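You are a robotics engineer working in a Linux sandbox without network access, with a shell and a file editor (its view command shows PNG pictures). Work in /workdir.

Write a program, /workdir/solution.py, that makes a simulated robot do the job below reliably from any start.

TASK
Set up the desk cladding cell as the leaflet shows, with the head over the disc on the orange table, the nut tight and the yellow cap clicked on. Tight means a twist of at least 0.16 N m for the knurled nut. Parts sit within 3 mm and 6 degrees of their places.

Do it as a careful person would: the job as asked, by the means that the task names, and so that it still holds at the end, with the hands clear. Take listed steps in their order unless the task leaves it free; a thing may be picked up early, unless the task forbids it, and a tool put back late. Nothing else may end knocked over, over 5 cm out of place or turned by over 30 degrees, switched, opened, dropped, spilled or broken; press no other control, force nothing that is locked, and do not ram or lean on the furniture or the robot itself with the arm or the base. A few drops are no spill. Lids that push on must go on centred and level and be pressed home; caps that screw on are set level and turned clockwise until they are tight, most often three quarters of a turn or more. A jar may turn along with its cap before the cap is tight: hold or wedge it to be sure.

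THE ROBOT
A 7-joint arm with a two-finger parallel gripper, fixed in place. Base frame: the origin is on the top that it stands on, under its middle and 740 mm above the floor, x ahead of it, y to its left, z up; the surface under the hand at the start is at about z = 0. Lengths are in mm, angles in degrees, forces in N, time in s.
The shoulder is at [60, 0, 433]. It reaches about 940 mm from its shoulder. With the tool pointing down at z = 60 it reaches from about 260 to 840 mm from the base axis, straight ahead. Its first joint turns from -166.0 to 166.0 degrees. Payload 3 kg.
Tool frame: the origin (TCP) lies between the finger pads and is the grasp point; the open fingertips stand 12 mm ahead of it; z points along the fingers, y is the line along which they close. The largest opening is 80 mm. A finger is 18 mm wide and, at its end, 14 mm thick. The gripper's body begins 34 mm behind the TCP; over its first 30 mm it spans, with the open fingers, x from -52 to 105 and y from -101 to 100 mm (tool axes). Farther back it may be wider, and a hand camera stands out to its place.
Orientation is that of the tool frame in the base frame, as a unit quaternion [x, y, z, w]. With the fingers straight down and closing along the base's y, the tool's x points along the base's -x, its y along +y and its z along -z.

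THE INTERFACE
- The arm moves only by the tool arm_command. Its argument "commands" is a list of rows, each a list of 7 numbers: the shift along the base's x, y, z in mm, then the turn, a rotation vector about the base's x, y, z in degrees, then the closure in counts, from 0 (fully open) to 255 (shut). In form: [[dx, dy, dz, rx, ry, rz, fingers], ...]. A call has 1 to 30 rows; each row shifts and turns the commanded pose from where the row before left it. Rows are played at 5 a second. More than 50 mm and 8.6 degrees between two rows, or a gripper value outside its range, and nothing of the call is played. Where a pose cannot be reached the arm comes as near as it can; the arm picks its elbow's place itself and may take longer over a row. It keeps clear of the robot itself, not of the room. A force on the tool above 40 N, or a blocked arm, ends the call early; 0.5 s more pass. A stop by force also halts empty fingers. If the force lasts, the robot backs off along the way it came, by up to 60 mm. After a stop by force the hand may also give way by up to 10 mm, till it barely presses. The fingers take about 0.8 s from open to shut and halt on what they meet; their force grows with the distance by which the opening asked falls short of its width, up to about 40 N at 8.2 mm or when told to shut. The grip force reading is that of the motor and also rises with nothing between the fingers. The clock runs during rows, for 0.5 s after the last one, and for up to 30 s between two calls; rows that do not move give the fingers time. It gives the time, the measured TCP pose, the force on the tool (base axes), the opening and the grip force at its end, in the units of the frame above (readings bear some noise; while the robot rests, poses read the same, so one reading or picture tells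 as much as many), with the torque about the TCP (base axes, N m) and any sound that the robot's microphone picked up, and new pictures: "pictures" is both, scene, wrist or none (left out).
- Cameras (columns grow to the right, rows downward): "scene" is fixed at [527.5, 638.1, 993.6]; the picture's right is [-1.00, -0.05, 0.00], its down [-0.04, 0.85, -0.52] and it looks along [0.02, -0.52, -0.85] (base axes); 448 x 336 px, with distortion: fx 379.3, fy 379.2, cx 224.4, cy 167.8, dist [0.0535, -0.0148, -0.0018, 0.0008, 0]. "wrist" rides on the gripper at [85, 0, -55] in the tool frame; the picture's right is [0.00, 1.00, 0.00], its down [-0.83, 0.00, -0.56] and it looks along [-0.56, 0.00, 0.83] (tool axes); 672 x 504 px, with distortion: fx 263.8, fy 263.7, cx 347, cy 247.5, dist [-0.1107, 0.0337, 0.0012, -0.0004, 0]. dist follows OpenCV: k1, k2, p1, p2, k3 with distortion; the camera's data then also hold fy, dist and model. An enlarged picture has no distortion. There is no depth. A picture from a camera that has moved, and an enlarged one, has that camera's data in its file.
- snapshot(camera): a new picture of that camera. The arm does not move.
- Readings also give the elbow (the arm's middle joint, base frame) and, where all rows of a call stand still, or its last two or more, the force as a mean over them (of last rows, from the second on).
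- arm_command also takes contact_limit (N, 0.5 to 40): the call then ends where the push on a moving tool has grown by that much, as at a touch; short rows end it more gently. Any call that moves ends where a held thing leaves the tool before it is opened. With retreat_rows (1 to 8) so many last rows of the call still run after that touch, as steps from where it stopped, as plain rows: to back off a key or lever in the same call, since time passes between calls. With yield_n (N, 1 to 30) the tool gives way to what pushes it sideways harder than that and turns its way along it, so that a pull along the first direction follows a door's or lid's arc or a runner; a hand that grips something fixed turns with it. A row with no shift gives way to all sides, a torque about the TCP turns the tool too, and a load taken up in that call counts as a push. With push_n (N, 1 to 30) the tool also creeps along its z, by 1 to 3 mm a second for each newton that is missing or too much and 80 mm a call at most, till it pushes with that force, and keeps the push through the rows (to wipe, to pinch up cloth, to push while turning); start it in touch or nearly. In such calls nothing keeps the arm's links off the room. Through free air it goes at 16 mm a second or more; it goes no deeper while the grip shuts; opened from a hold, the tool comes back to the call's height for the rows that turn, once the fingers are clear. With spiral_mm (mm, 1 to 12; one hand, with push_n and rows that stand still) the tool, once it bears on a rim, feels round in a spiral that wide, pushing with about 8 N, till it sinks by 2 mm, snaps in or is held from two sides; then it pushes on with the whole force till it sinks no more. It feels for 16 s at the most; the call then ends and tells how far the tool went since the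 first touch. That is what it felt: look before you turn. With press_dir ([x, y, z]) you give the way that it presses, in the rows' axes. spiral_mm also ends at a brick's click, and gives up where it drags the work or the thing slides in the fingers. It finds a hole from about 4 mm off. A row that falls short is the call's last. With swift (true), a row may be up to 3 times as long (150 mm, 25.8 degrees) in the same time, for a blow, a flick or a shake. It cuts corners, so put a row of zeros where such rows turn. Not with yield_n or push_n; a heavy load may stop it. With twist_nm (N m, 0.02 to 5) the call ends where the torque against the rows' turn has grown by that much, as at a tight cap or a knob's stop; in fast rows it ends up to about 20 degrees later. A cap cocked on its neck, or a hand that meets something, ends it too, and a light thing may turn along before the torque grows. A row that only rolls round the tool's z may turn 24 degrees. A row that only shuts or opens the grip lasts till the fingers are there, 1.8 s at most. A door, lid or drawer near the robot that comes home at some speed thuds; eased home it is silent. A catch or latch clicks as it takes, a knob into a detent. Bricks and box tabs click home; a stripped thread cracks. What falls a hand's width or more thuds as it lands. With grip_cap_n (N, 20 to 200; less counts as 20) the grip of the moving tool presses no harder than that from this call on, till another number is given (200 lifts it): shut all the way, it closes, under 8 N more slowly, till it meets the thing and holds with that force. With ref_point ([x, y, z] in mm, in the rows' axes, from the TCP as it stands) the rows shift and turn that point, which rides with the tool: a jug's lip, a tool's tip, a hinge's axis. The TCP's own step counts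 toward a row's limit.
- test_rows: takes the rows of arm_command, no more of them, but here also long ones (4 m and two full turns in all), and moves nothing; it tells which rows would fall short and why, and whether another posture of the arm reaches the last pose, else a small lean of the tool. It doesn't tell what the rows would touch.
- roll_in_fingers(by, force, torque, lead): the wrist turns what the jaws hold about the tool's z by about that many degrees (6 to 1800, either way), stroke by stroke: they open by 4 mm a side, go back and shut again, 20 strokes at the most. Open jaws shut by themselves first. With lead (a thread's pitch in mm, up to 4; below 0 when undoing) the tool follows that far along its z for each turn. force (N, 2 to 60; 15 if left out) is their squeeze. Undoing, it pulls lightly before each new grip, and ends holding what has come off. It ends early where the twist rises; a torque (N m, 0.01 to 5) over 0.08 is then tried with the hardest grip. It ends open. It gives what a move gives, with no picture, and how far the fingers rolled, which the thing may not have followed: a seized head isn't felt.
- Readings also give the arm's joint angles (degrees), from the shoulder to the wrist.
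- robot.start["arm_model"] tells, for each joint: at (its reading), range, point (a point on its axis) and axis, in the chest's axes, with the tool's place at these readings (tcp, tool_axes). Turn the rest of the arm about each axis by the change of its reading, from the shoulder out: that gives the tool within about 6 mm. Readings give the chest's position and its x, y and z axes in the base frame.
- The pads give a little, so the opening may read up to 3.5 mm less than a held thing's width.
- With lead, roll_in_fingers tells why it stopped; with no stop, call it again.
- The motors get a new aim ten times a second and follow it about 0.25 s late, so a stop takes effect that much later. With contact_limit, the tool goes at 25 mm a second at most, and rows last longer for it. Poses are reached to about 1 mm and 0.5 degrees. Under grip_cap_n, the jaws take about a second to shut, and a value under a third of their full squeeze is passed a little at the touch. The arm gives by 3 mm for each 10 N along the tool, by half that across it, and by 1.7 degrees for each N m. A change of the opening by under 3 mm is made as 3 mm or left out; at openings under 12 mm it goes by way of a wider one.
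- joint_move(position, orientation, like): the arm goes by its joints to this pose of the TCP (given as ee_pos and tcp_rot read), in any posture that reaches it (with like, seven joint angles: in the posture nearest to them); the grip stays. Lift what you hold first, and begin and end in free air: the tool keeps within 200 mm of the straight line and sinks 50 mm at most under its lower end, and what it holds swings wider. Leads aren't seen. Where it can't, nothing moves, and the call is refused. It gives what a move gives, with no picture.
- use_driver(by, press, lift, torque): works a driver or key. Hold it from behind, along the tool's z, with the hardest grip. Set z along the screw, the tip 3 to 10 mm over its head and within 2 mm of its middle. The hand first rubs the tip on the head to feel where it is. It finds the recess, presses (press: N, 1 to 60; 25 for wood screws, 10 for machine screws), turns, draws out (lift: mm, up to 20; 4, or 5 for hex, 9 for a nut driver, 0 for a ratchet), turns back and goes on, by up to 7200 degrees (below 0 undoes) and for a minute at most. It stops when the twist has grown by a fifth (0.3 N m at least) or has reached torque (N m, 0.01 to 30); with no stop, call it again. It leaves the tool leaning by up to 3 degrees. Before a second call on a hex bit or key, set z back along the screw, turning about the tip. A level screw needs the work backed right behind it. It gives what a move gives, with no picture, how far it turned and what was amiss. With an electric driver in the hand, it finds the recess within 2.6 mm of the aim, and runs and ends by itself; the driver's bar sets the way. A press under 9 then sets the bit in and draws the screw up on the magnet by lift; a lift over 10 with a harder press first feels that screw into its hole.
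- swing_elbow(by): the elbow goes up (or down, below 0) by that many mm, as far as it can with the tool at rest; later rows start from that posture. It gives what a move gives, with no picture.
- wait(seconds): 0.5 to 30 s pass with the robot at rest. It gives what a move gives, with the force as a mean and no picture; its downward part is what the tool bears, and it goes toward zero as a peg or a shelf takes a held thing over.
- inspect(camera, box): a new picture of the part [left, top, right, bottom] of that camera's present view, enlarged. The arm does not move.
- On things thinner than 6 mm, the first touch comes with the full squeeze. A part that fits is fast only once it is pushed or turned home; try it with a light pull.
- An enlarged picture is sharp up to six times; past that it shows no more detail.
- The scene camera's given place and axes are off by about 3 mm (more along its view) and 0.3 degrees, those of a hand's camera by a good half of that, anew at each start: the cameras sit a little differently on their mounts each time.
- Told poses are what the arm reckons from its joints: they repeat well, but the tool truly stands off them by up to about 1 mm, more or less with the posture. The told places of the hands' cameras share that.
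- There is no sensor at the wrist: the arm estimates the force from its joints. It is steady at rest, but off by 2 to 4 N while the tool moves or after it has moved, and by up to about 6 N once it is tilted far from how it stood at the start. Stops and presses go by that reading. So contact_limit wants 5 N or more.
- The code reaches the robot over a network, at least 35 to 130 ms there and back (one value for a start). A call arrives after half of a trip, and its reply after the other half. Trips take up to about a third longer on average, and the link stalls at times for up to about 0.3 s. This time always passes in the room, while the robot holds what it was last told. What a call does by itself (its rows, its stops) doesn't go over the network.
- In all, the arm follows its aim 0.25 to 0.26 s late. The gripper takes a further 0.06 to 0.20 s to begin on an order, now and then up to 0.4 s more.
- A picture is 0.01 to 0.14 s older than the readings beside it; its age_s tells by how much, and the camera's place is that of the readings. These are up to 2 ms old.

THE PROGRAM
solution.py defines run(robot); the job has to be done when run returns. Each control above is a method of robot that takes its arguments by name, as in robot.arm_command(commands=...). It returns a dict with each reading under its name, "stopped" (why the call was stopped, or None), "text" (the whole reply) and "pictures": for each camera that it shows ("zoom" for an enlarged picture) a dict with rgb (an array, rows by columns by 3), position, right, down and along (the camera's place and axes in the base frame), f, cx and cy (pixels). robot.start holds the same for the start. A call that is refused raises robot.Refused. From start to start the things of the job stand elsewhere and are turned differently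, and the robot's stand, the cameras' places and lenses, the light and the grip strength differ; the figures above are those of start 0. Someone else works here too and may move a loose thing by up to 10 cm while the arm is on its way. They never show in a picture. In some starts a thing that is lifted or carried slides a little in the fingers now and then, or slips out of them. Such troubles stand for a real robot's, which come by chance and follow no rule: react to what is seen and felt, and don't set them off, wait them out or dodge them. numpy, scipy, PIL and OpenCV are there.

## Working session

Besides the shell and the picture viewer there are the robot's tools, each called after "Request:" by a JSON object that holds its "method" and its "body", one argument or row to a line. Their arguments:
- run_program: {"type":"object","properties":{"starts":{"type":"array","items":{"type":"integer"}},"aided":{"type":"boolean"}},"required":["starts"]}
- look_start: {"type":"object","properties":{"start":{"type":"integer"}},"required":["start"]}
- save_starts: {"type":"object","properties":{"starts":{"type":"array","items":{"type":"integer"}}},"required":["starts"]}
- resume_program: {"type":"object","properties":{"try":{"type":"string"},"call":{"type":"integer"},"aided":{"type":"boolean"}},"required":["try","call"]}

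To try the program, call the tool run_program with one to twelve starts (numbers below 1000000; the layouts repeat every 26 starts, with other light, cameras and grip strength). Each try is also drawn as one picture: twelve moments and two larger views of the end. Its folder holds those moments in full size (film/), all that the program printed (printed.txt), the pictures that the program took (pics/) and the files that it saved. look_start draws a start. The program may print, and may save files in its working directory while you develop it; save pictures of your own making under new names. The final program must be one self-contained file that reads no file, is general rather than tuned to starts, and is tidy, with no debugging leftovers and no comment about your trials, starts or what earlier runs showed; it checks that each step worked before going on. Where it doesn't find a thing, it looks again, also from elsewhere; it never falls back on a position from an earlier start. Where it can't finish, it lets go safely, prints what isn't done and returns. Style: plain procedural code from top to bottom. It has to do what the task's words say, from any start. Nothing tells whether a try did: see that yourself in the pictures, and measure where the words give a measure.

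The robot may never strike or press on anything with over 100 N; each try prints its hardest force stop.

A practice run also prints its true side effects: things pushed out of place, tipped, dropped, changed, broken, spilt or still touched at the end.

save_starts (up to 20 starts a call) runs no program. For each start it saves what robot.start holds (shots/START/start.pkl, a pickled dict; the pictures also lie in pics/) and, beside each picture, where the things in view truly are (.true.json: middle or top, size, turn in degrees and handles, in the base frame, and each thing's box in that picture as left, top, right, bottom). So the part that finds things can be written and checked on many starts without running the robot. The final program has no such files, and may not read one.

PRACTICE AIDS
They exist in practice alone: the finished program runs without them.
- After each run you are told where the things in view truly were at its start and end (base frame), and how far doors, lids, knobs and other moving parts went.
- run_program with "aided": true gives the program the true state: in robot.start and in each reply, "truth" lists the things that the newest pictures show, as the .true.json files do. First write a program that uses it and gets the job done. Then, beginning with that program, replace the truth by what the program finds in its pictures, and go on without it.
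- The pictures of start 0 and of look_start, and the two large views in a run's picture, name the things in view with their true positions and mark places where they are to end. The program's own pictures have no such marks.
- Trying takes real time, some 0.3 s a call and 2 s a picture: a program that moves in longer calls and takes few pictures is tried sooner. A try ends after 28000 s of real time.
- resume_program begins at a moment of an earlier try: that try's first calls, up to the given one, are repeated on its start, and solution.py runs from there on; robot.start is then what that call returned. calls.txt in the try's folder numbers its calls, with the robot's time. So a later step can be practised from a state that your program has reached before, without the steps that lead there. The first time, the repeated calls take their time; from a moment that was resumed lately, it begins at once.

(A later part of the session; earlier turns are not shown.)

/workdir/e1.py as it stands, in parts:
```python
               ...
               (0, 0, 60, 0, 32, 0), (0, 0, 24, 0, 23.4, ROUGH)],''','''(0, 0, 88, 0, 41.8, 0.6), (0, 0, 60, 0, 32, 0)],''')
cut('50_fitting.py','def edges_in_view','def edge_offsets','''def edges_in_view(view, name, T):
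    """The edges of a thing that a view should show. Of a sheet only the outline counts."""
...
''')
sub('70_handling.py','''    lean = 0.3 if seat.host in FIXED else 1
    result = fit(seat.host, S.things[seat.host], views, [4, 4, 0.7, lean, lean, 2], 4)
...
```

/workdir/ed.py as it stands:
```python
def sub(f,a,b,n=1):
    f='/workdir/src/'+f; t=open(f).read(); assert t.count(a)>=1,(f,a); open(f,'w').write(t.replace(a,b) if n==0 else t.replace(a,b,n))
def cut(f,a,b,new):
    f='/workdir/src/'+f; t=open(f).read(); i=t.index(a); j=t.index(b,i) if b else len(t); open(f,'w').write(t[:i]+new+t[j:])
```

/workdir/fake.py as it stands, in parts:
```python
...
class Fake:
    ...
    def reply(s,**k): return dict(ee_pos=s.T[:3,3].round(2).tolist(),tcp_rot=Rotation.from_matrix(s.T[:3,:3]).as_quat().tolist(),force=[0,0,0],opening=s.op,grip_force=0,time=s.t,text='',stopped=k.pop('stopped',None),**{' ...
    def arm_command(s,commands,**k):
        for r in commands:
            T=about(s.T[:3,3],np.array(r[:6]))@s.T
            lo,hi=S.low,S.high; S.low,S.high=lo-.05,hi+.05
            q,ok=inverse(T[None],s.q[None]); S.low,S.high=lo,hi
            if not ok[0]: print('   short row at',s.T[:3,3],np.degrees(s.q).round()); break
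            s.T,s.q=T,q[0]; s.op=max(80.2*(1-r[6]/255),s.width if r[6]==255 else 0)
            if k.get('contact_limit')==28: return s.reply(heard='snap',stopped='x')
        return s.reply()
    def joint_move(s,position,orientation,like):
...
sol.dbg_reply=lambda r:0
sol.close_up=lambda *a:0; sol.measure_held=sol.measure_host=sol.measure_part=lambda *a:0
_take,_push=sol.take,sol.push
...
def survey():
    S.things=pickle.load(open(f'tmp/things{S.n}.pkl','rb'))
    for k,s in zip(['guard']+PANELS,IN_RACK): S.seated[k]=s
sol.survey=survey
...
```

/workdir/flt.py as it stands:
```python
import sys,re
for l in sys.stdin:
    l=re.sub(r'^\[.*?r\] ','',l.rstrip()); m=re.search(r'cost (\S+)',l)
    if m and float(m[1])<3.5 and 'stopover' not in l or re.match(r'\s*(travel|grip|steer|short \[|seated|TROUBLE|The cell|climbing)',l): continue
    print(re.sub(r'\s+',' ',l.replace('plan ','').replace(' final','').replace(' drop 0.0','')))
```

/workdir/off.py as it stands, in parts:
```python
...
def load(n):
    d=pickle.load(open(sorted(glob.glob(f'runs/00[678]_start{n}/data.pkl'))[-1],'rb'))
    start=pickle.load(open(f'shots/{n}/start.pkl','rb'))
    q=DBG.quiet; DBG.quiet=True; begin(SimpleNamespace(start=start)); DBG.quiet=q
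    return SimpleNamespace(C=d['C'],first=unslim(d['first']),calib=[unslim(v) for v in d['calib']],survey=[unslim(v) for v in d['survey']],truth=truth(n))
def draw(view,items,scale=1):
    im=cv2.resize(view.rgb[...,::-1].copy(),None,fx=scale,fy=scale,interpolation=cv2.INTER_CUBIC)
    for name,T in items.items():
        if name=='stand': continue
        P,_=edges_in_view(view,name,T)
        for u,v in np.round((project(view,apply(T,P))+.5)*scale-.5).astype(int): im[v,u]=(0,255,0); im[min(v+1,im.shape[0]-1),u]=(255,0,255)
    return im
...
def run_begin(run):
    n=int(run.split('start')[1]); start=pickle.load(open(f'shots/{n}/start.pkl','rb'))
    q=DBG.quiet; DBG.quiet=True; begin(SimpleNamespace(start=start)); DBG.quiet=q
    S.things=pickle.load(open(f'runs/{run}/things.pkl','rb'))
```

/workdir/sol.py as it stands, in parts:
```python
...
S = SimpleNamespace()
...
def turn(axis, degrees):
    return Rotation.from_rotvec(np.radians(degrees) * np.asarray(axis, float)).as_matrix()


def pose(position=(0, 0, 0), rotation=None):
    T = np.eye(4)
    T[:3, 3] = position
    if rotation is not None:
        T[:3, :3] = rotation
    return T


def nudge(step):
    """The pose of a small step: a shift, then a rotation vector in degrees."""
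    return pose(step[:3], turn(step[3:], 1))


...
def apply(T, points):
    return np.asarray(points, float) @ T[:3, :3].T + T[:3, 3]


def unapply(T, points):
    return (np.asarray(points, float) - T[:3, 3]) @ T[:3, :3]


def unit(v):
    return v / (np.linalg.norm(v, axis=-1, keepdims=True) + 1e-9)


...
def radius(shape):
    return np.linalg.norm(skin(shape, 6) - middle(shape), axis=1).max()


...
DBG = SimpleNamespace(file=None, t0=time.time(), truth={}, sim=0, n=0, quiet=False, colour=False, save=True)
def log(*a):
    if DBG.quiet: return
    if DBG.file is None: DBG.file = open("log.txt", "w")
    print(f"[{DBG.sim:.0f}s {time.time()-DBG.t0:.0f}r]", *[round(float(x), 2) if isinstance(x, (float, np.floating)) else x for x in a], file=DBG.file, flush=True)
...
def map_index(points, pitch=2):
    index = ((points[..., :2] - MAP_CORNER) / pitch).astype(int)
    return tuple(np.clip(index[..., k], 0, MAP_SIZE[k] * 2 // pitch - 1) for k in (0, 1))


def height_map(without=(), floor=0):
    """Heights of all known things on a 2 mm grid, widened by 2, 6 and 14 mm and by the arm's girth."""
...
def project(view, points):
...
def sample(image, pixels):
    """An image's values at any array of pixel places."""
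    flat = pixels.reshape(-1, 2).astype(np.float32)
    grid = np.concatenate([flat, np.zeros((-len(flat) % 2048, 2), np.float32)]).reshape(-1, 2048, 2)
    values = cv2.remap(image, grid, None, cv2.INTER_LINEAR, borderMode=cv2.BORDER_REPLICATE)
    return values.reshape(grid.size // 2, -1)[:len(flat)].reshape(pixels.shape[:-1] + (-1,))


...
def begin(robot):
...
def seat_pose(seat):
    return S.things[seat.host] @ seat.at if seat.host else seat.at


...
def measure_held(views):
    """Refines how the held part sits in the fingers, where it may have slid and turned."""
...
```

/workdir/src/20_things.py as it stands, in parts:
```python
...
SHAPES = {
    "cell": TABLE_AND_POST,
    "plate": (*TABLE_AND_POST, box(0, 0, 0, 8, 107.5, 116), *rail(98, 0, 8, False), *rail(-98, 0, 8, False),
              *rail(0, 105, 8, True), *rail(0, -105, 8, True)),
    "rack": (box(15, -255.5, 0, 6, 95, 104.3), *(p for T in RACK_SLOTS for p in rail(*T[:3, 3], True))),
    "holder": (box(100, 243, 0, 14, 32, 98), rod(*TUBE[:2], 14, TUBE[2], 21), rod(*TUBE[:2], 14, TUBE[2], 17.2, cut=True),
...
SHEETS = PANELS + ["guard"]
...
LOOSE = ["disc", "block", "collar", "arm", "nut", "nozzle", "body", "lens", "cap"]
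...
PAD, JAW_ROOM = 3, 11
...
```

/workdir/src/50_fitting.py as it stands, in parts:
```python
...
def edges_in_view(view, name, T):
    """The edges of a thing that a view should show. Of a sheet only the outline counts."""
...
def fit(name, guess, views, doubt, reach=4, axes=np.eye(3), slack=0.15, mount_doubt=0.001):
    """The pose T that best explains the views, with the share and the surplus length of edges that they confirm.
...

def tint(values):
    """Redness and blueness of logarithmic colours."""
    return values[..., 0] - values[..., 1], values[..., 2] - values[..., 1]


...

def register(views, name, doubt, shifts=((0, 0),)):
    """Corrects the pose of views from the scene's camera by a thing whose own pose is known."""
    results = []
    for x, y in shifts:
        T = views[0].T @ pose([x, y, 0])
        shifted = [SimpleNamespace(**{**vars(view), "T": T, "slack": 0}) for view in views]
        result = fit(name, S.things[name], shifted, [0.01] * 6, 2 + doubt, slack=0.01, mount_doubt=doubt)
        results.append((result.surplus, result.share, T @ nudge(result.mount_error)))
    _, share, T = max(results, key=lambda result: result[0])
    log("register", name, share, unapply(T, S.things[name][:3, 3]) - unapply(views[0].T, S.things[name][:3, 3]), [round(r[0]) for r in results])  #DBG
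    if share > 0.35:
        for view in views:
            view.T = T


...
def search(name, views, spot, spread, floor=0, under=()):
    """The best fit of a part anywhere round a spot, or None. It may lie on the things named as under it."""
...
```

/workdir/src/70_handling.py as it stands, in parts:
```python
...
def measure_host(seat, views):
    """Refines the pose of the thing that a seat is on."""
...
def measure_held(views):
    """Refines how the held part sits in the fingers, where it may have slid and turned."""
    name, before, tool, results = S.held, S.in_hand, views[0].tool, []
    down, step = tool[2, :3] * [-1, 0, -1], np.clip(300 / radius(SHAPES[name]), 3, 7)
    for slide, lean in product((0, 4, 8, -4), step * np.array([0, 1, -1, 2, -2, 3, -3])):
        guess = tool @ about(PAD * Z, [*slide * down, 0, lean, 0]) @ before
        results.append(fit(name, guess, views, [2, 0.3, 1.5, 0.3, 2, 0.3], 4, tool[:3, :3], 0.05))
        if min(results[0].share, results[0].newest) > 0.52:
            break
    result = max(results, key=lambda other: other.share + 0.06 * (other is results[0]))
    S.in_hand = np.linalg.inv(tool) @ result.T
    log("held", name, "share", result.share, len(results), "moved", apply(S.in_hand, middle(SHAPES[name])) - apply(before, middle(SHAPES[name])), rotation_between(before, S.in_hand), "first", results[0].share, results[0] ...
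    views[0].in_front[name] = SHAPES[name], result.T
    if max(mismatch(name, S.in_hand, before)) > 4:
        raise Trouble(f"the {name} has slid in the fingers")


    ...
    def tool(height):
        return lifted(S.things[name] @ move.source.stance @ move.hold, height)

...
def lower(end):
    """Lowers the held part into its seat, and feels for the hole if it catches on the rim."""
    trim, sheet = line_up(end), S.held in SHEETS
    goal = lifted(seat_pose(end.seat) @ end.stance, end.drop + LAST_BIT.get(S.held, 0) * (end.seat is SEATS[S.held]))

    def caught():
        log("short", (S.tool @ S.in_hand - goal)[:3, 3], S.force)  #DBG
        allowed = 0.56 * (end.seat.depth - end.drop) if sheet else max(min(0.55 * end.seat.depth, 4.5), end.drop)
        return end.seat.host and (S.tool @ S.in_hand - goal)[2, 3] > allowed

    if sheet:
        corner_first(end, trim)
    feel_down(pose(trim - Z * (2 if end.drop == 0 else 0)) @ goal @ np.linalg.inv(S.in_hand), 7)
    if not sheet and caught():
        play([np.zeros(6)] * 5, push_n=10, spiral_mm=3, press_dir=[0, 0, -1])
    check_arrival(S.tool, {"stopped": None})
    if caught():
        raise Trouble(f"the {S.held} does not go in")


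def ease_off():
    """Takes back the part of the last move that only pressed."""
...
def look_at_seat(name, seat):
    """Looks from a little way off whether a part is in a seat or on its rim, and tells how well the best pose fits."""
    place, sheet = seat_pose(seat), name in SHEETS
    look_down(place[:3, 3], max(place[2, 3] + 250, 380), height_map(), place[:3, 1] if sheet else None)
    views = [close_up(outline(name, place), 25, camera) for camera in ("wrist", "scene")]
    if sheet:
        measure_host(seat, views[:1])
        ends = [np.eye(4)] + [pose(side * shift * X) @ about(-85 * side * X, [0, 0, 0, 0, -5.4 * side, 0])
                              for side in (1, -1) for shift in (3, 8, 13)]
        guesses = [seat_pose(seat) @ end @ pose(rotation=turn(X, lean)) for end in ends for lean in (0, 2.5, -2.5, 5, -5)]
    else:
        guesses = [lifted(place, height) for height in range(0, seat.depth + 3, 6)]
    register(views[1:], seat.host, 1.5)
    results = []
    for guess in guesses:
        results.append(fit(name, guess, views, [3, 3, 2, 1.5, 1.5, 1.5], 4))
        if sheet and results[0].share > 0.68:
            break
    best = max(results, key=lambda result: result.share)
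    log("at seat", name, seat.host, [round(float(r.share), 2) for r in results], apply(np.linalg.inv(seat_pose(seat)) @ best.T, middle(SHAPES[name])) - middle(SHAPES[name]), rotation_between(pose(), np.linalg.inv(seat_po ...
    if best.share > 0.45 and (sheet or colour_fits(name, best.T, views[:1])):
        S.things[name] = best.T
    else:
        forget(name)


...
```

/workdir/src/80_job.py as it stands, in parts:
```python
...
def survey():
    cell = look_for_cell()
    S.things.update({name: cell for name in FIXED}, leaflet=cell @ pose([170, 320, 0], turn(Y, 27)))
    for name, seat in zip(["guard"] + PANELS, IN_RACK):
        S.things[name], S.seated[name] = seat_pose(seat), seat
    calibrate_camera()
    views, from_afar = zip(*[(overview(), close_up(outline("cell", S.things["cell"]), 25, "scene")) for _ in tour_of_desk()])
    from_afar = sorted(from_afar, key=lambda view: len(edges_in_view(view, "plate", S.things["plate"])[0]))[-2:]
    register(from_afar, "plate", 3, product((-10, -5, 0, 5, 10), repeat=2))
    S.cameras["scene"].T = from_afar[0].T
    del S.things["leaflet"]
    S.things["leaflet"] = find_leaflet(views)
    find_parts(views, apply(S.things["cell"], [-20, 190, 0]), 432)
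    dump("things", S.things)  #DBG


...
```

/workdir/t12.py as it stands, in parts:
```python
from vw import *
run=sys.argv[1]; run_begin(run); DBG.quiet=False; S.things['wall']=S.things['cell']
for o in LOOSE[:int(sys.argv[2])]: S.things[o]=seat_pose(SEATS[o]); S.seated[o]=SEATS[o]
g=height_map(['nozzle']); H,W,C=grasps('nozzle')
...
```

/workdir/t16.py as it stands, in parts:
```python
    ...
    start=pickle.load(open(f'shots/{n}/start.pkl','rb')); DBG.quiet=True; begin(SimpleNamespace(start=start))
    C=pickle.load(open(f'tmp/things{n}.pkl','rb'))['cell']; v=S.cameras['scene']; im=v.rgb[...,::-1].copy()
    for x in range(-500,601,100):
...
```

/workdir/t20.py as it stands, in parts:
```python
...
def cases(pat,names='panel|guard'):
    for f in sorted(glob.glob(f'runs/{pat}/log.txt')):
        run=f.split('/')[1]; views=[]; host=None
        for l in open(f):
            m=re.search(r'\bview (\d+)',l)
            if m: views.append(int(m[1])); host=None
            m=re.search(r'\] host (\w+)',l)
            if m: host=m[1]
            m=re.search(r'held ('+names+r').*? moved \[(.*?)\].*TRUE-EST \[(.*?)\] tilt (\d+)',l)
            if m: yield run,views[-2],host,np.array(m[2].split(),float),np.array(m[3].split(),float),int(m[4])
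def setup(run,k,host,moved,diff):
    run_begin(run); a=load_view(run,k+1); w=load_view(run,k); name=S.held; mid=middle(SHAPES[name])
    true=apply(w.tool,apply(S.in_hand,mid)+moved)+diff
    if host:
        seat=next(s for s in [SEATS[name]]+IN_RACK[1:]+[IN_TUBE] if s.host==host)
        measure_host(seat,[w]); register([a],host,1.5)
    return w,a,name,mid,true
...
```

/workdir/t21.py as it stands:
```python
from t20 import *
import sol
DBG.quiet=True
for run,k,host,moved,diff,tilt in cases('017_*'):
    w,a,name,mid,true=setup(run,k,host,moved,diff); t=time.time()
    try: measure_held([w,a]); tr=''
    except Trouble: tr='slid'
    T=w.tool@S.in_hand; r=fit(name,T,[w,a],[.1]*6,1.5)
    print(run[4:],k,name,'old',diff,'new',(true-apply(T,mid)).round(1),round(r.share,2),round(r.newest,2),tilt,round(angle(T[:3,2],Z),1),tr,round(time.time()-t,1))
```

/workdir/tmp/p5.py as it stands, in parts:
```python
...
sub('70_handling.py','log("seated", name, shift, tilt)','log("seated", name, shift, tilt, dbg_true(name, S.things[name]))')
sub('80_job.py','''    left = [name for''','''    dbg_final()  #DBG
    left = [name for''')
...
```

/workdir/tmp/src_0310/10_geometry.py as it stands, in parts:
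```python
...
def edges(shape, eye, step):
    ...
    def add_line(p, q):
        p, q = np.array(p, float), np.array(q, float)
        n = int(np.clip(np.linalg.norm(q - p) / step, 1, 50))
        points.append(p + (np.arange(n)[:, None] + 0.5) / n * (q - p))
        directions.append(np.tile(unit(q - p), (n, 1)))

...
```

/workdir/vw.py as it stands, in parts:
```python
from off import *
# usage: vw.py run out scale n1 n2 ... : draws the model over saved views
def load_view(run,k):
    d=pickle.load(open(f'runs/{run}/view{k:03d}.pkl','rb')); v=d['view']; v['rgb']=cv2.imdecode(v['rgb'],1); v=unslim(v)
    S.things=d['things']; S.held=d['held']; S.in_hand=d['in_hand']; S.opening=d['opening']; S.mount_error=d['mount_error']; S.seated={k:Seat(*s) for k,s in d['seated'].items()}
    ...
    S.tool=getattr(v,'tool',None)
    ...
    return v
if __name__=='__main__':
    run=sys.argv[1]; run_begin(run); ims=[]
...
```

View /workdir/tmp/m.png

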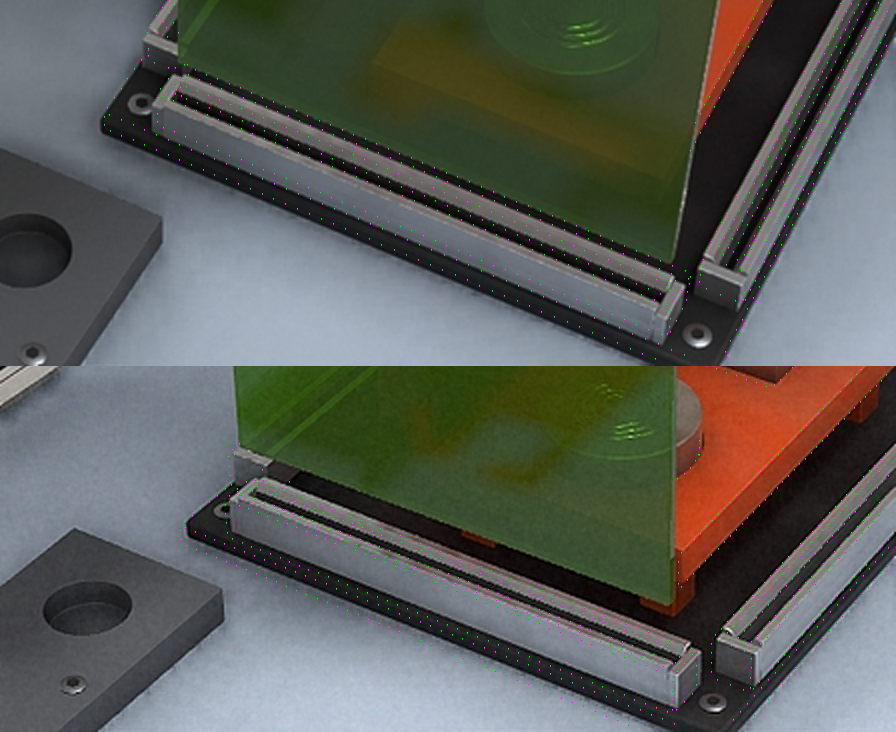

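```bash
cd /workdir && cat > e2.py <<'EOF'
from ed import *
sub('50_fitting.py','def tint(values)','''def scan(name, T, views, frame, spans, count=3):
    """The poses near T whose edges match the views best. Spans list shifts along, and turns about, a frame's axes."""
    steps = np.array(list(product(*map(np.atleast_1d, spans))), float)
    turns, score = turn(steps[:, 3:], 1).astype(np.float32), np.zeros(len(steps))
    for view in views:
        points, directions = edges_in_view(view, name, T)
        some = slice(None, None, 1 + len(points) // 200)
        points, directions = apply(T, points[some]), directions[some] @ T[:3, :3].T
        across = 0.9 * unit(np.cross(points - view.T[:3, 3], directions))
        local = SimpleNamespace(**{**vars(view), "T": np.linalg.inv(frame) @ view.T})
        for first in range(0, len(steps) * (len(points) > 20), 2000):
            batch = slice(first, first + 2000)
            a, b = (sample(view.soft, project(local, unapply(frame, points + side) @ turns[batch].transpose(0, 2, 1)
                                              + steps[batch, None, :3])) for side in (across, -across))
            score[batch] += np.minimum(np.linalg.norm(a - b, axis=2) / (a + b).sum(2), 0.06).mean(1)
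    found, leverage = [], np.repeat([1, np.radians(radius(SHAPES[name]))], 3)
    for _ in range(count):
        best = steps[score.argmax()]
        found.append(frame @ nudge(best) @ np.linalg.inv(frame) @ T)
        score[np.linalg.norm((steps - best) * leverage, axis=1) < 3] = -1
    return found


def tint(values)''')
cut('50_fitting.py','def register','# ----','''def register(views, name, doubt):
    """Corrects the pose of views from the scene's camera by a thing whose own pose is known."""
    place, span, results = S.things[name], np.arange(-3 * doubt, 3.1 * doubt, 0.75), []
    for seen in scan(name, place, views, views[0].T, [span, span, 0, 0, 0, 0]):
        T = place @ np.linalg.inv(seen) @ views[0].T
        shifted = [SimpleNamespace(**{**vars(view), "T": T, "slack": 0}) for view in views]
        result = fit(name, place, shifted, [0.01] * 6, 2, slack=0.01, mount_doubt=doubt)
        results.append((result.share, T @ nudge(result.mount_error)))
    share, T = max(results, key=lambda result: result[0])
    log("register", name, share, unapply(T, S.things[name][:3, 3]) - unapply(views[0].T, S.things[name][:3, 3]), [round(float(r[0]), 2) for r in results])  #DBG
    if share > 0.4:
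        for view in views:
            view.T = T


''')
sub('80_job.py','''    register(from_afar, "plate", 3, product((-10, -5, 0, 5, 10), repeat=2))
''','''    for doubt in 7, 3:
        register(from_afar, "plate", doubt)
''')
cut('70_handling.py','''    name, before, tool, results = S.held''','''    S.in_hand = np.linalg.inv(tool) @ result.T''','''    name, before, tool = S.held, S.in_hand, views[0].tool

    def refined(guess):
        return fit(name, guess, views, [2, 0.3, 1.5, 0.3, 2, 0.3], 3, tool[:3, :3], 0.05)

    results = [refined(tool @ before)]
    if name in SHEETS or min(results[0].share, results[0].newest) < 0.55:
        leans = np.arange(-20, 21) * min(60 / radius(SHAPES[name]), 1.5)
        spans = np.arange(-7.5, 8, 1.5), 0, np.arange(-7.5, 13, 1.5), 0, leans, 0
        results += map(refined, scan(name, tool @ before, views, tool @ pose(PAD * Z), spans))
    result = max(results, key=lambda other: other.share + 0.04 * (other is results[0]))
''')
cut('70_handling.py','''    if sheet:
        measure_host(seat, views[:1])''','''    log("at seat"''','''    if sheet:
        measure_host(seat, views[:1])
    register(views[1:], seat.host, 1.5)
    place, heights = seat_pose(seat), np.arange(0, seat.depth + 3, 2)
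    if sheet:
        spans = np.arange(-14, 15, 2), 0, heights, np.arange(-6, 6.1, 1), np.arange(-6, 6.1, 1), 0
    else:
        spans = np.arange(-6, 7, 1.5), np.arange(-6, 7, 1.5), heights, 0, 0, 0
    results = [fit(name, guess, views, [3, 3, 2, 1.5, 1.5, 1.5], 3) for guess in [place] + scan(name, place, views, place, spans)]
    best = max(results, key=lambda result: result.share + 0.02 * (result is results[0]))
''')
EOF
python3 e2.py && python3 build.py && cat > t23.py <<'EOF'
from vw import *
import re
# redo the scene calibration for the runs, store corrected camera
for f in sorted(glob.glob('runs/017_*/log.txt')):
    run=f.split('/')[1]; run_begin(run); ks=[]
    for l in open(f):
        m=re.search(r'\bview (\d+)',l)
        if m: ks.append(int(m[1]))
        if 'register' in l: break
    vs=[load_view(run,k) for k in ks[-12:][1::2]]
    vs=sorted(vs, key=lambda view: len(edges_in_view(view, "plate", S.things["plate"])[0]))[-2:]
    t=time.time()
    for d in 7,3,3: register(vs,'plate',d)
    print(run,time.time()-t); np.save(f'tmp/{run}_scene.npy',vs[0].T)
EOF
python3 t23.py; sed -i 's|    if host:|    if os.path.exists(f"tmp/{run}_scene.npy"): a.T=np.load(f"tmp/{run}_scene.npy")\n    if host:|' t20.py; python3 t21.py
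```

```text
[0s 2r] register plate 0.73 [ 2.75 10.54 -2.82] [0.73, 0.54, 0.49]
[0s 3r] register plate 0.73 [-0.    0.   -0.04] [0.73, 0.53, 0.51]
[0s 5r] register plate 0.73 [-0.    0.   -0.01] [0.73, 0.53, 0.51]
017_start0 4.286131381988525
[0s 7r] register plate 0.72 [ 4.38 -6.7   0.38] [0.72, 0.53, 0.5]
[0s 8r] register plate 0.72 [ 0.   -0.01  0.08] [0.72, 0.5, 0.53]
[0s 10r] register plate 0.72 [ 0.   -0.    0.01] [0.72, 0.5, 0.53]
017_start4 4.645174264907837
[0s 12r] register plate 0.73 [9.03 8.37 2.93] [0.73, 0.55, 0.52]
[0s 13r] register plate 0.73 [0.   0.   0.01] [0.73, 0.55, 0.52]
[0s 14r] register plate 0.73 [ 0.  0. -0.] [0.73, 0.55, 0.52]
017_start5 4.124727010726929
[0s 16r] register plate 0.68 [-4.62  2.7  10.19] [0.68, 0.45, 0.47]
[0s 18r] register plate 0.68 [-0.03  0.03 -0.04] [0.68, 0.48, 0.39]
[0s 19r] register plate 0.68 [-0.    0.   -0.03] [0.68, 0.49, 0.39]
017_start8 4.223792552947998
start0 85 panel 1 old [-0.4  0.2 -0.3] new [-0.4  0.2 -0.4] 0.78 0.82 0 0.1  1.0
start0 87 panel 1 old [-0.6 -0.4 -0.3] new [-0.4 -0.6  0. ] 0.69 0.79 0 0.5  0.6
start0 89 panel 1 old [-0.4  0.9 -0.2] new [-0.4  0.8 -0.4] 0.74 0.85 1 0.6  0.6
start0 91 panel 1 old [-0.7 -0.1 -0. ] new [-0.6 -0.3 -0.3] 0.83 0.91 0 0.5  0.6
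start0 97 panel 2 old [-0.8  1.2 -0.6] new [ 1.5  3.7 -1.1] 0.68 0.85 0 0.4 slid 1.0
start0 99 panel 2 old [-0.2  1.1 -0.8] new [-0.5  0.7 -0.8] 0.61 0.59 0 0.5  0.8
start0 105 guard old [-0.7  1.4 -0.1] new [-0.4  1.  -0.2] 0.81 0.92 0 0.5  0.5
start0 107 guard old [-0.8  0.9  0.6] new [-1.3  1.3  0.2] 0.8 0.9 0 0.0  0.6
start0 113 panel 3 old [ 1.8 -0.8 -0.9] new [ 0.6  0.3 -1.2] 0.85 0.9 0 0.5  0.7
start0 115 panel 3 old [-0.   0.9 -0.5] new [-0.1  1.  -0.4] 0.8 0.82 0 0.0  0.8
start0 121 guard old [0.3 0.6 0.9] new [0.3 0.5 0.8] 0.78 0.93 1 1.0  0.9
start0 123 guard old [ 0.4 -0.2  0.4] new [ 0.  -0.7  0.2] 0.82 0.93 0 0.2  0.8
start0 125 guard old [0.4 0.2 1.2] new [-0.8 -1.1 -1. ] 0.84 0.92 4 4.7 slid 0.6
start0 127 guard old [0.3 0.3 0.6] new [ 0.  -0.1  0.1] 0.78 0.88 1 0.5  0.7
start5 101 panel 1 old [-1.1 -0.4  5. ] new [-0.4 -0.2  1.7] 0.78 0.81 5 4.5 slid 0.7
start5 103 panel 1 old [-1.1 -0.4  4.9] new [ 0.4 -0.2  0.8] 0.67 0.64 0 0.3 slid 0.6
start5 105 panel 1 old [-1.7 -0.1  4.1] new [-0.6  0.1  1. ] 0.79 0.85 0 0.3  0.6
start8 120 panel 1 old [ 1.5 -0.3 -2.1] new [-0.5  1.6  0.4] 0.77 0.86 4 4.2 slid 1.0
start8 122 panel 1 old [ 1.7 -1.2 -1.6] new [-0.2  0.5  0.5] 0.69 0.84 0 0.1  0.8
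start8 124 panel 1 old [ 2.3 -1.7 -1.3] new [0.1 0.5 1.5] 0.67 0.72 0 0.1 slid 0.8
start8 126 panel 1 old [ 1.5 -1.2 -1.3] new [-0.3  0.4  0.5] 0.72 0.88 0 0.4  0.8
start8 128 panel 1 old [ 1.3 -0.3 -1.6] new [-0.5  1.5  0.7] 0.72 0.91 0 0.2  0.8
start8 130 panel 1 old [ 1.6 -0.9 -1.4] new [0.8 0.3 0.3] 0.71 0.84 4 3.7 slid 1.1
start8 132 panel 1 old [ 0.7 -1.2 -0.1] new [ 0.3 -0.2  0.8] 0.65 0.75 0 0.2  1.1
start8 134 panel 1 old [ 0.9 -0.5  0.9] new [ 0.7 -0.4  0.5] 0.67 0.82 0 0.3  1.2
start8 140 panel 1 old [ 1.9 -1.6  1.8] new [-0.2  0.5  1. ] 0.73 0.85 1 0.7  1.0
start8 142 panel 1 old [ 1.9 -2.2  1.9] new [-0.9  0.6  0.5] 0.78 0.92 1 0.8  1.1
start8 144 panel 1 old [ 2.4 -1.7  3.2] new [-0.1  1.   0.5] 0.74 0.86 1 0.8 slid 1.0
start8 146 panel 1 old [ 1.8 -1.7  3.5] new [-0.7  0.8  0.9] 0.78 0.92 0 0.2  1.1
start8 148 panel 1 old [ 1.9 -1.6  3.2] new [-0.6  1.   0.8] 0.72 0.8 0 0.3 slid 1.0
start8 150 panel 1 old [ 1.6 -1.1  3.5] new [-0.7  1.2  0.6] 0.79 0.93 0 0.4 slid 1.1
start8 152 panel 1 old [ 1.8 -0.9  0.9] new [ 1.4 -0.5  0.9] 0.69 0.83 0 0.2  1.0
start8 154 panel 1 old [ 1.5 -0.3  1.1] new [ 1.4 -0.2  1.1] 0.77 0.92 1 0.5  1.1
start8 160 panel 1 old [ 0.3 -0.   1.5] new [-0.4  1.   0.2] 0.81 0.86 0 0.1  0.9
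start8 162 panel 1 old [ 2.1 -1.3  2.8] new [0.5 0.5 1.1] 0.82 0.91 0 0.2  1.0
start8 164 panel 1 old [ 2.2 -1.5  5.7] new [ 0.   0.8 -0.5] 0.74 0.79 0 0.4  0.9
start8 166 panel 1 old [ 2.5 -1.3  6.9] new [0.6 0.6 0.6] 0.83 0.91 0 0.3 slid 0.9
start8 168 panel 1 old [ 2.6 -2.   6. ] new [0.2 0.5 0.6] 0.76 0.83 0 0.3 slid 1.0
start8 170 panel 1 old [ 2.4 -1.2  7.1] new [0.6 0.6 0.8] 0.84 0.91 0 0.2 slid 1.0
start8 172 panel 1 old [ 2.  -0.4  5.6] new [-1.1  2.8  0.1] 0.83 0.84 0 0.5 slid 0.7
start8 174 panel 1 old [ 0.8 -0.   6. ] new [0.1 0.6 1.4] 0.84 0.88 0 0.3 slid 0.8
```

```bash
cd /workdir && python3 - <<'EOF'
from ed import *
sub('10_geometry.py','np.linalg.norm(q - p) / step, 1, 50','np.linalg.norm(q - p) / step, 3, 50')
t=open('fake.py').read()
t=t.replace("            if k.get('contact_limit')==28: return s.reply(heard='snap',stopped='x')\n","            if r[:6]==[0,0,-1,0,0,0]: return s.reply(heard='snap')\n")
t=t.replace("sol.close_up=lambda *a:0;","sol.close_up=sol.register=sol.look_at_seat=sol.dbg_final=lambda *a:0;")
t=t.replace("    for k,s in zip(['guard']","    S.things['wall']=S.things['cell']\n    for k,s in zip(['guard']")
open('fake.py','w').write(t)
t=open('flt.py').read().replace("'^\\[.*?r\\] '","'^\\[.*?r\\] '")
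open('flt.py','w').write(t)
EOF
python3 build.py; python3 t21.py | awk '/start0 9|start8 17|start8 15[24]/'; (python3 fake.py 0 1 2 3 4 5 6 7 8 9 > tmp/f1.txt 2>&1 & python3 fake.py 10 11 12 13 14 15 16 17 18 19 > tmp/f2.txt 2>&1; wait); cat tmp/f1.txt tmp/f2.txt | python3 flt.py | cut -c1-150
```

```text
start0 91 panel 1 old [-0.7 -0.1 -0. ] new [-0.6 -0.2 -0.3] 0.82 0.89 0 0.4  0.6
start0 97 panel 2 old [-0.8  1.2 -0.6] new [ 1.7  3.9 -1.3] 0.69 0.83 0 0.5 slid 0.9
start0 99 panel 2 old [-0.2  1.1 -0.8] new [-0.5  0.7 -0.9] 0.6 0.58 0 0.5  1.0
start8 152 panel 1 old [ 1.8 -0.9  0.9] new [ 1.1 -0.3  0.9] 0.7 0.83 0 0.2  0.7
start8 154 panel 1 old [ 1.5 -0.3  1.1] new [ 1.3 -0.1  1.1] 0.77 0.92 1 0.5  0.7
start8 170 panel 1 old [ 2.4 -1.2  7.1] new [0.6 0.6 0.8] 0.83 0.91 0 0.2 slid 0.9
start8 172 panel 1 old [ 2.  -0.4  5.6] new [0.8 0.9 0.1] 0.84 0.84 0 0.5 slid 0.8
start8 174 panel 1 old [ 0.8 -0.   6. ] new [0.2 0.6 1.2] 0.83 0.87 0 0.3 slid 0.8
Still running in the background as job /tmp/bash_jobs.1000/2601310e2aad (pid 5308).
```

```bash
cd /workdir && python3 - <<'EOF'
from t20 import *
for c in cases('017_start0'):
    if c[1] in (97,99):
        w,a,name,mid,true=setup(*c[:5]); T0=w.tool@S.in_hand
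        try: measure_held([w,a])
        except Trouble: pass
        T=w.tool@S.in_hand
        if c[1]==97: ims=[draw(w,{name:T},1.5),draw(a,{name:T},1.5)]
        else: ims+=[draw(w,{name:T},1.5),draw(a,{name:T},1.5)]
ims=[cv2.resize(i,(800,600)) for i in ims]
cv2.imwrite('tmp/m.png',np.vstack([np.hstack(ims[:2]),np.hstack(ims[2:])]))
EOF
cat tmp/f1.txt tmp/f2.txt | python3 flt.py | cut -c1-150
```

```text
[0s 1r] host plate share 0.58 moved [-0.41 -0.85  0.11] [-0.1  -0.14 -0.07]
[0s 2r] register plate 0.68 [-0.27  0.95 -1.06] [0.68, 0.5, 0.48]
[0s 3r] held panel 2 share 0.69 4 moved [ 5.73 -0.4  -2.37] [0.02 0.37 0.34] first 0.53 0.59 unseen
[0s 4r] host plate share 0.62 moved [ 0.03  0.34 -0.21] [-0.25 -0.16  0.02]
[0s 5r] register plate 0.65 [-0.18  0.54 -0.92] [0.65, 0.41, 0.44]
[0s 6r] held panel 2 share 0.6 4 moved [-0.23 -0.19 -0.03] [0.01 0.33 0.22] first 0.6 0.58 unseen
== start 0
 corner [5.1, -15.2, 4.6, 4.2, 4.1, 4.1]
 corner [4.7, 5.1, 4.2, 4.6, 4.1, 4.1]
 corner [5.1, 5.1, 4.6, 4.6, 4.1, 4.1]
 corner [5.1, 5.1, 4.6, 4.6, 4.1, 4.1]
 corner [-38.0, 5.1, -13.2, 4.6, 3.7, 4.1]
time 109
== start 1
panel 1 to plate cost 3.61 0.39 0.26 grip [-60. 0. 121.] leans [10, 10] askew [0, 0]
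 corner [5.1, 5.1, 4.6, 4.6, 4.1, 4.1]
 corner [5.1, 5.1, 4.6, 4.6, 4.1, 4.1]
 corner [5.1, 5.1, 4.6, 4.6, 4.1, 4.1]
 corner [5.1, 5.1, 4.6, 4.6, 4.1, 4.1]
guard to plate cost 5.37 0.89 2.72 grip [30. 0. 48.] leans [0, 0] askew [0, 0] drop 11.4
 corner [-38.0, -13.2, 4.4, 3.7, 3.9]
time 105
== start 2
 corner [5.1, -15.2, 4.6, 3.4, 4.1, 4.1]
 corner [4.7, 5.1, 4.6, 4.6, 4.1, 4.1]
 corner [5.1, 5.1, 4.6, 4.6, 4.1, 4.1]
 corner [5.1, 5.1, 4.6, 4.6, 4.1, 4.1]
 corner [-38.0, 5.1, -13.2, 4.6, 3.7, 4.1]
time 87
== start 3
arm to None stopover cost 9.13 0.13 0.0 grip [ 0. -57.9 13. ] leans [1, 0] askew [0, 0]
lens to body cost 4.13 2.46 1.67 grip [ 0. 0. 27.] leans [40, 40] askew [0, 0]
 corner [5.1, -15.2, 4.6, 3.4, 4.1, 4.1]
 corner [4.7, 5.1, 4.2, 4.6, 4.1, 4.1]
 corner [5.1, 5.1, 4.6, 4.6, 4.1, 4.1]
 corner [5.1, 5.1, 4.6, 4.6, 4.1, 4.1]
 corner [-81.0, 5.1, -61.7, 4.6, 3.7, 4.1]
time 103
== start 4
push nozzle [405.72 626.36 32.35] [302.11 635.43 32.35] 175 90 20 0 0 18
push nozzle [405.72 626.36 32.35] [302.11 635.43 32.35] 175 90 20 0 0 18
nozzle to arm cost 4.47 0.5 3.96 grip [ 0. 0. 85.] leans [18, 60] askew [0, 0] drop 7.22
 corner [5.1, -15.2, 4.6, 3.4, 4.1, 4.1]
 corner [5.1, 5.1, 4.6, 4.6, 4.1, 4.1]
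 corner [5.1, 5.1, 4.6, 4.6, 4.1, 4.1]
 corner [5.1, 5.1, 4.6, 4.6, 4.1, 4.1]
 corner [-81.0, 5.1, -68.2, 4.6, 3.7, 4.1]
time 110
== start 5
== start 10
 corner [5.1, -15.2, 4.6, 3.4, 4.1, 4.1]
panel 2 to plate cost 3.65 2.64 0.24 grip [-10. 0. 116.] leans [14, 10] askew [10, 0]
 corner [4.7, 5.1, 4.2, 4.6, 4.1, 4.1]
 corner [5.1, 5.1, 4.6, 4.6, 4.1, 4.1]
panel 3 to plate cost 9.34 6.12 0.26 grip [-60. 0. 121.] leans [27, 10] askew [25, 0]
 corner [5.1, 5.1, 4.6, 4.6, 4.1, 4.1]
 corner [-81.0, 5.1, -68.2, 4.6, 3.7, 4.1]
time 129
== start 11
 corner [5.1, -15.2, 4.6, 3.4, 4.1, 4.1]
 corner [4.7, 5.1, 4.2, 4.6, 4.1, 4.1]
 corner [5.1, 5.1, 4.6, 4.6, 4.1, 4.1]
 corner [5.1, 5.1, 4.6, 4.6, 4.1, 4.1]
guard to plate cost 4.64 0.65 3.18 grip [20. 0. 34.] leans [0, 0] askew [0, 0]
 corner [-90.9, -78.3, -59.2, 3.7]
time 103
== start 12
arm to None stopover cost 9.0 0.0 0.0 grip [ 0. -57.9 13. ] leans [0, 0] askew [0, 0]
nut to None stopover cost 5.69 0.6 0.59 grip [ 0. 0. 15.] leans [20, 20] askew [0, 0]
panel 1 to plate cost 3.5 0.36 0.34 grip [ 70. 0. 107.] leans [10, 10] askew [0, 0]
 corner [-42.0, 5.1, -18.7, 4.6, 3.7, 4.1]
 corner [-17.2, 5.1, 4.2, 4.6, 4.1, 4.1]
 corner [5.1, 5.1, 4.6, 4.6, 4.1, 4.1]
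 corner [5.1, 5.1, 4.6, 4.6, 4.1, 4.1]
 corner [-81.0, -48.7, 4.6, 3.7, 4.1]
time 101
== start 13
nut to None stopover cost 6.46 1.36 0.59 grip [ 0. 0. 15.] leans [20, 20] askew [0, 0]
```

View /workdir/tmp/m.png

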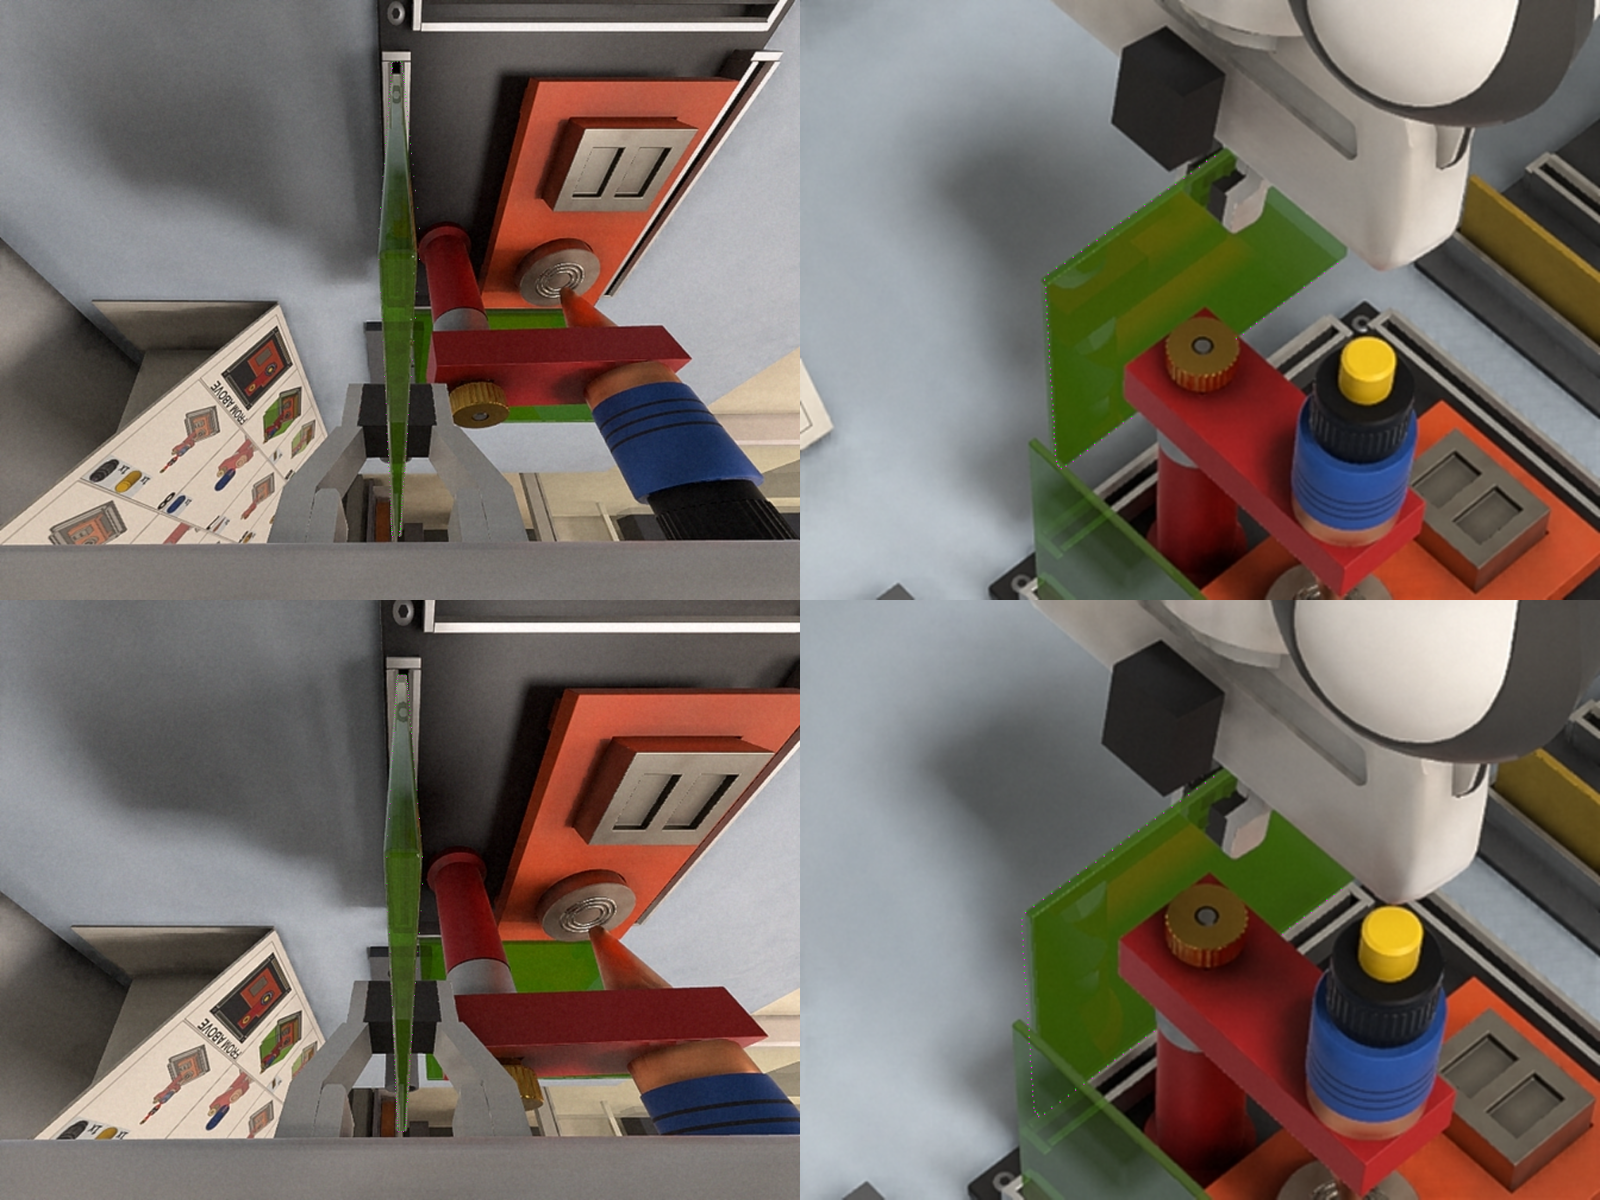

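```bash
cd /workdir && cat tmp/f1.txt tmp/f2.txt | python3 flt.py | grep -v "corner.*5.1" | cut -c1-150 | sed -n '14,200p'
```

```text
== start 4
push nozzle [405.72 626.36 32.35] [302.11 635.43 32.35] 175 90 20 0 0 18
push nozzle [405.72 626.36 32.35] [302.11 635.43 32.35] 175 90 20 0 0 18
nozzle to arm cost 4.47 0.5 3.96 grip [ 0. 0. 85.] leans [18, 60] askew [0, 0] drop 7.22
time 110
== start 5
nozzle to holder cost 6.81 1.88 4.94 grip [ 0. 0. 80.] leans [42, 60] askew [0, 0] drop 7.69
panel 1 to plate cost 3.62 0.4 0.26 grip [ 60. 0. 121.] leans [10, 10] askew [0, 0]
guard to plate cost 5.43 0.91 2.76 grip [30. 0. 48.] leans [0, 0] askew [0, 0] drop 11.4
 corner [-38.0, 4.2, 4.4, 3.9, 3.9]
time 118
== start 6
time 109
== start 7
nut to None stopover cost 4.99 0.25 0.24 grip [ 0. 0. 15.] leans [10, 10] askew [0, 0]
panel 3 to plate cost 9.05 6.23 0.26 grip [-50. 0. 121.] leans [27, 10] askew [25, 0]
time 127
== start 8
Gave up: the nozzle could not be put in its place
Not done: arm, nut, nozzle, body, lens, cap, panel 1, panel 2, panel 3, guard
time 173
== start 9
panel 1 to plate cost 4.2 0.97 0.44 grip [ 70. 0. 107.] leans [10, 10] askew [0, 0]
panel 2 to plate cost 4.6 1.56 1.84 grip [-30. 0. 107.] leans [20, 20] askew [0, 0]
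guard to plate cost 5.55 2.38 2.01 grip [20. 0. 43.] leans [0, 0] askew [0, 0]
 corner [-81.9, 5.0, -69.3, 4.6, -56.6, 3.7]
time 92
== start 10
panel 2 to plate cost 3.65 2.64 0.24 grip [-10. 0. 116.] leans [14, 10] askew [10, 0]
panel 3 to plate cost 9.34 6.12 0.26 grip [-60. 0. 121.] leans [27, 10] askew [25, 0]
time 129
== start 11
guard to plate cost 4.64 0.65 3.18 grip [20. 0. 34.] leans [0, 0] askew [0, 0]
 corner [-90.9, -78.3, -59.2, 3.7]
time 103
== start 12
arm to None stopover cost 9.0 0.0 0.0 grip [ 0. -57.9 13. ] leans [0, 0] askew [0, 0]
nut to None stopover cost 5.69 0.6 0.59 grip [ 0. 0. 15.] leans [20, 20] askew [0, 0]
panel 1 to plate cost 3.5 0.36 0.34 grip [ 70. 0. 107.] leans [10, 10] askew [0, 0]
 corner [-81.0, -48.7, 4.6, 3.7, 4.1]
time 101
== start 13
nut to None stopover cost 6.46 1.36 0.59 grip [ 0. 0. 15.] leans [20, 20] askew [0, 0]
Gave up: the cap could not be put in its place
Not done: cap, panel 1, panel 2, panel 3, guard
time 395
== start 14
time 104
== start 15
panel 1 to plate cost 3.63 0.41 0.26 grip [-60. 0. 121.] leans [10, 10] askew [0, 0]
guard to plate cost 5.47 0.94 2.78 grip [30. 0. 48.] leans [0, 0] askew [0, 0] drop 11.4
 corner [-38.0, -19.6, 4.4, 3.7, 3.9]
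time 124
== start 16
time 89
== start 17
arm to cell cost 3.68 1.7 0.38 grip [ 0. -30. 13.] leans [10, 10] askew [0, 0]
cap to lens cost 4.09 1.5 1.79 grip [ 0. 0. 15.] leans [20, 20] askew [0, 0]
time 78
== start 18
nut to None stopover cost 4.97 0.24 0.24 grip [ 0. 0. 15.] leans [10, 10] askew [0, 0]
cap to lens cost 6.83 3.16 2.87 grip [ 0. 0. 15.] leans [40, 40] askew [0, 0]
```

```bash
cd /workdir && awk '/== start 13/,/== start 14/' tmp/f2.txt | grep -E "TROUBLE|plan|push" | cut -c1-170 | tail -8; awk '/== start 8/,/== start 9/' tmp/f1.txt | grep -E "TROUBLE|plan|push" | cut -c1-170 | tail -4; python3 - <<'EOF'
from off import *
ims=[]
for n in 8,13:
    start=pickle.load(open(f'shots/{n}/start.pkl','rb')); DBG.quiet=True; begin(SimpleNamespace(start=start))
    S.things=pickle.load(open(f'tmp/things{n}.pkl','rb')); S.things['wall']=S.things['cell']
    g=height_map().bare
    im=cv2.applyColorMap(np.clip(np.sqrt(g)*16,0,255).astype(np.uint8),cv2.COLORMAP_TURBO)
    for k in LOOSE:
        i,j=map_index(S.things[k][:3,3]); cv2.putText(im,k,(int(j)+10,int(i)),0,0.35,(255,255,255))
    i0,j0=map_index(np.array([-50,-300,0])); ims.append(cv2.resize(im[i0:i0+500,j0:j0+500],None,fx=1.6,fy=1.6))
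    print(n,{k:S.things[k][:3,3].round() for k in ('cell','nozzle','cap','nut','arm')})
cv2.imwrite('tmp/m.png',np.hstack(ims))
EOF
```

```text
[0s 509r] TROUBLE there is no way to take the cap
[0s 548r] TROUBLE there is no way to take the cap
[0s 579r] TROUBLE there is no way to take the cap
[0s 612r] TROUBLE there is no way to take the cap
[0s 638r] TROUBLE there is no way to take the cap
[0s 665r] TROUBLE there is no way to take the cap
[0s 695r] TROUBLE there is no way to take the cap
[0s 728r] TROUBLE there is no way to take the cap
[0s 1005r] TROUBLE there is no way to take the nozzle
[0s 1016r] TROUBLE there is no way to take the nozzle
[0s 1027r] TROUBLE there is no way to take the nozzle
[0s 1042r] TROUBLE there is no way to take the nozzle
8 {'cell': array([538.,  99.,   0.]), 'nozzle': array([673.,  45.,  84.]), 'cap': array([485., 301.,  -0.]), 'nut': array([629.,   8.,   0.]), 'arm': array([739., 243.,  -0.])}
13 {'cell': array([310., 351.,   0.]), 'nozzle': array([470., 502.,  -0.]), 'cap': array([403., 722.,   0.]), 'nut': array([329., 779.,   1.]), 'arm': array([325., 646.,   0.])}
```

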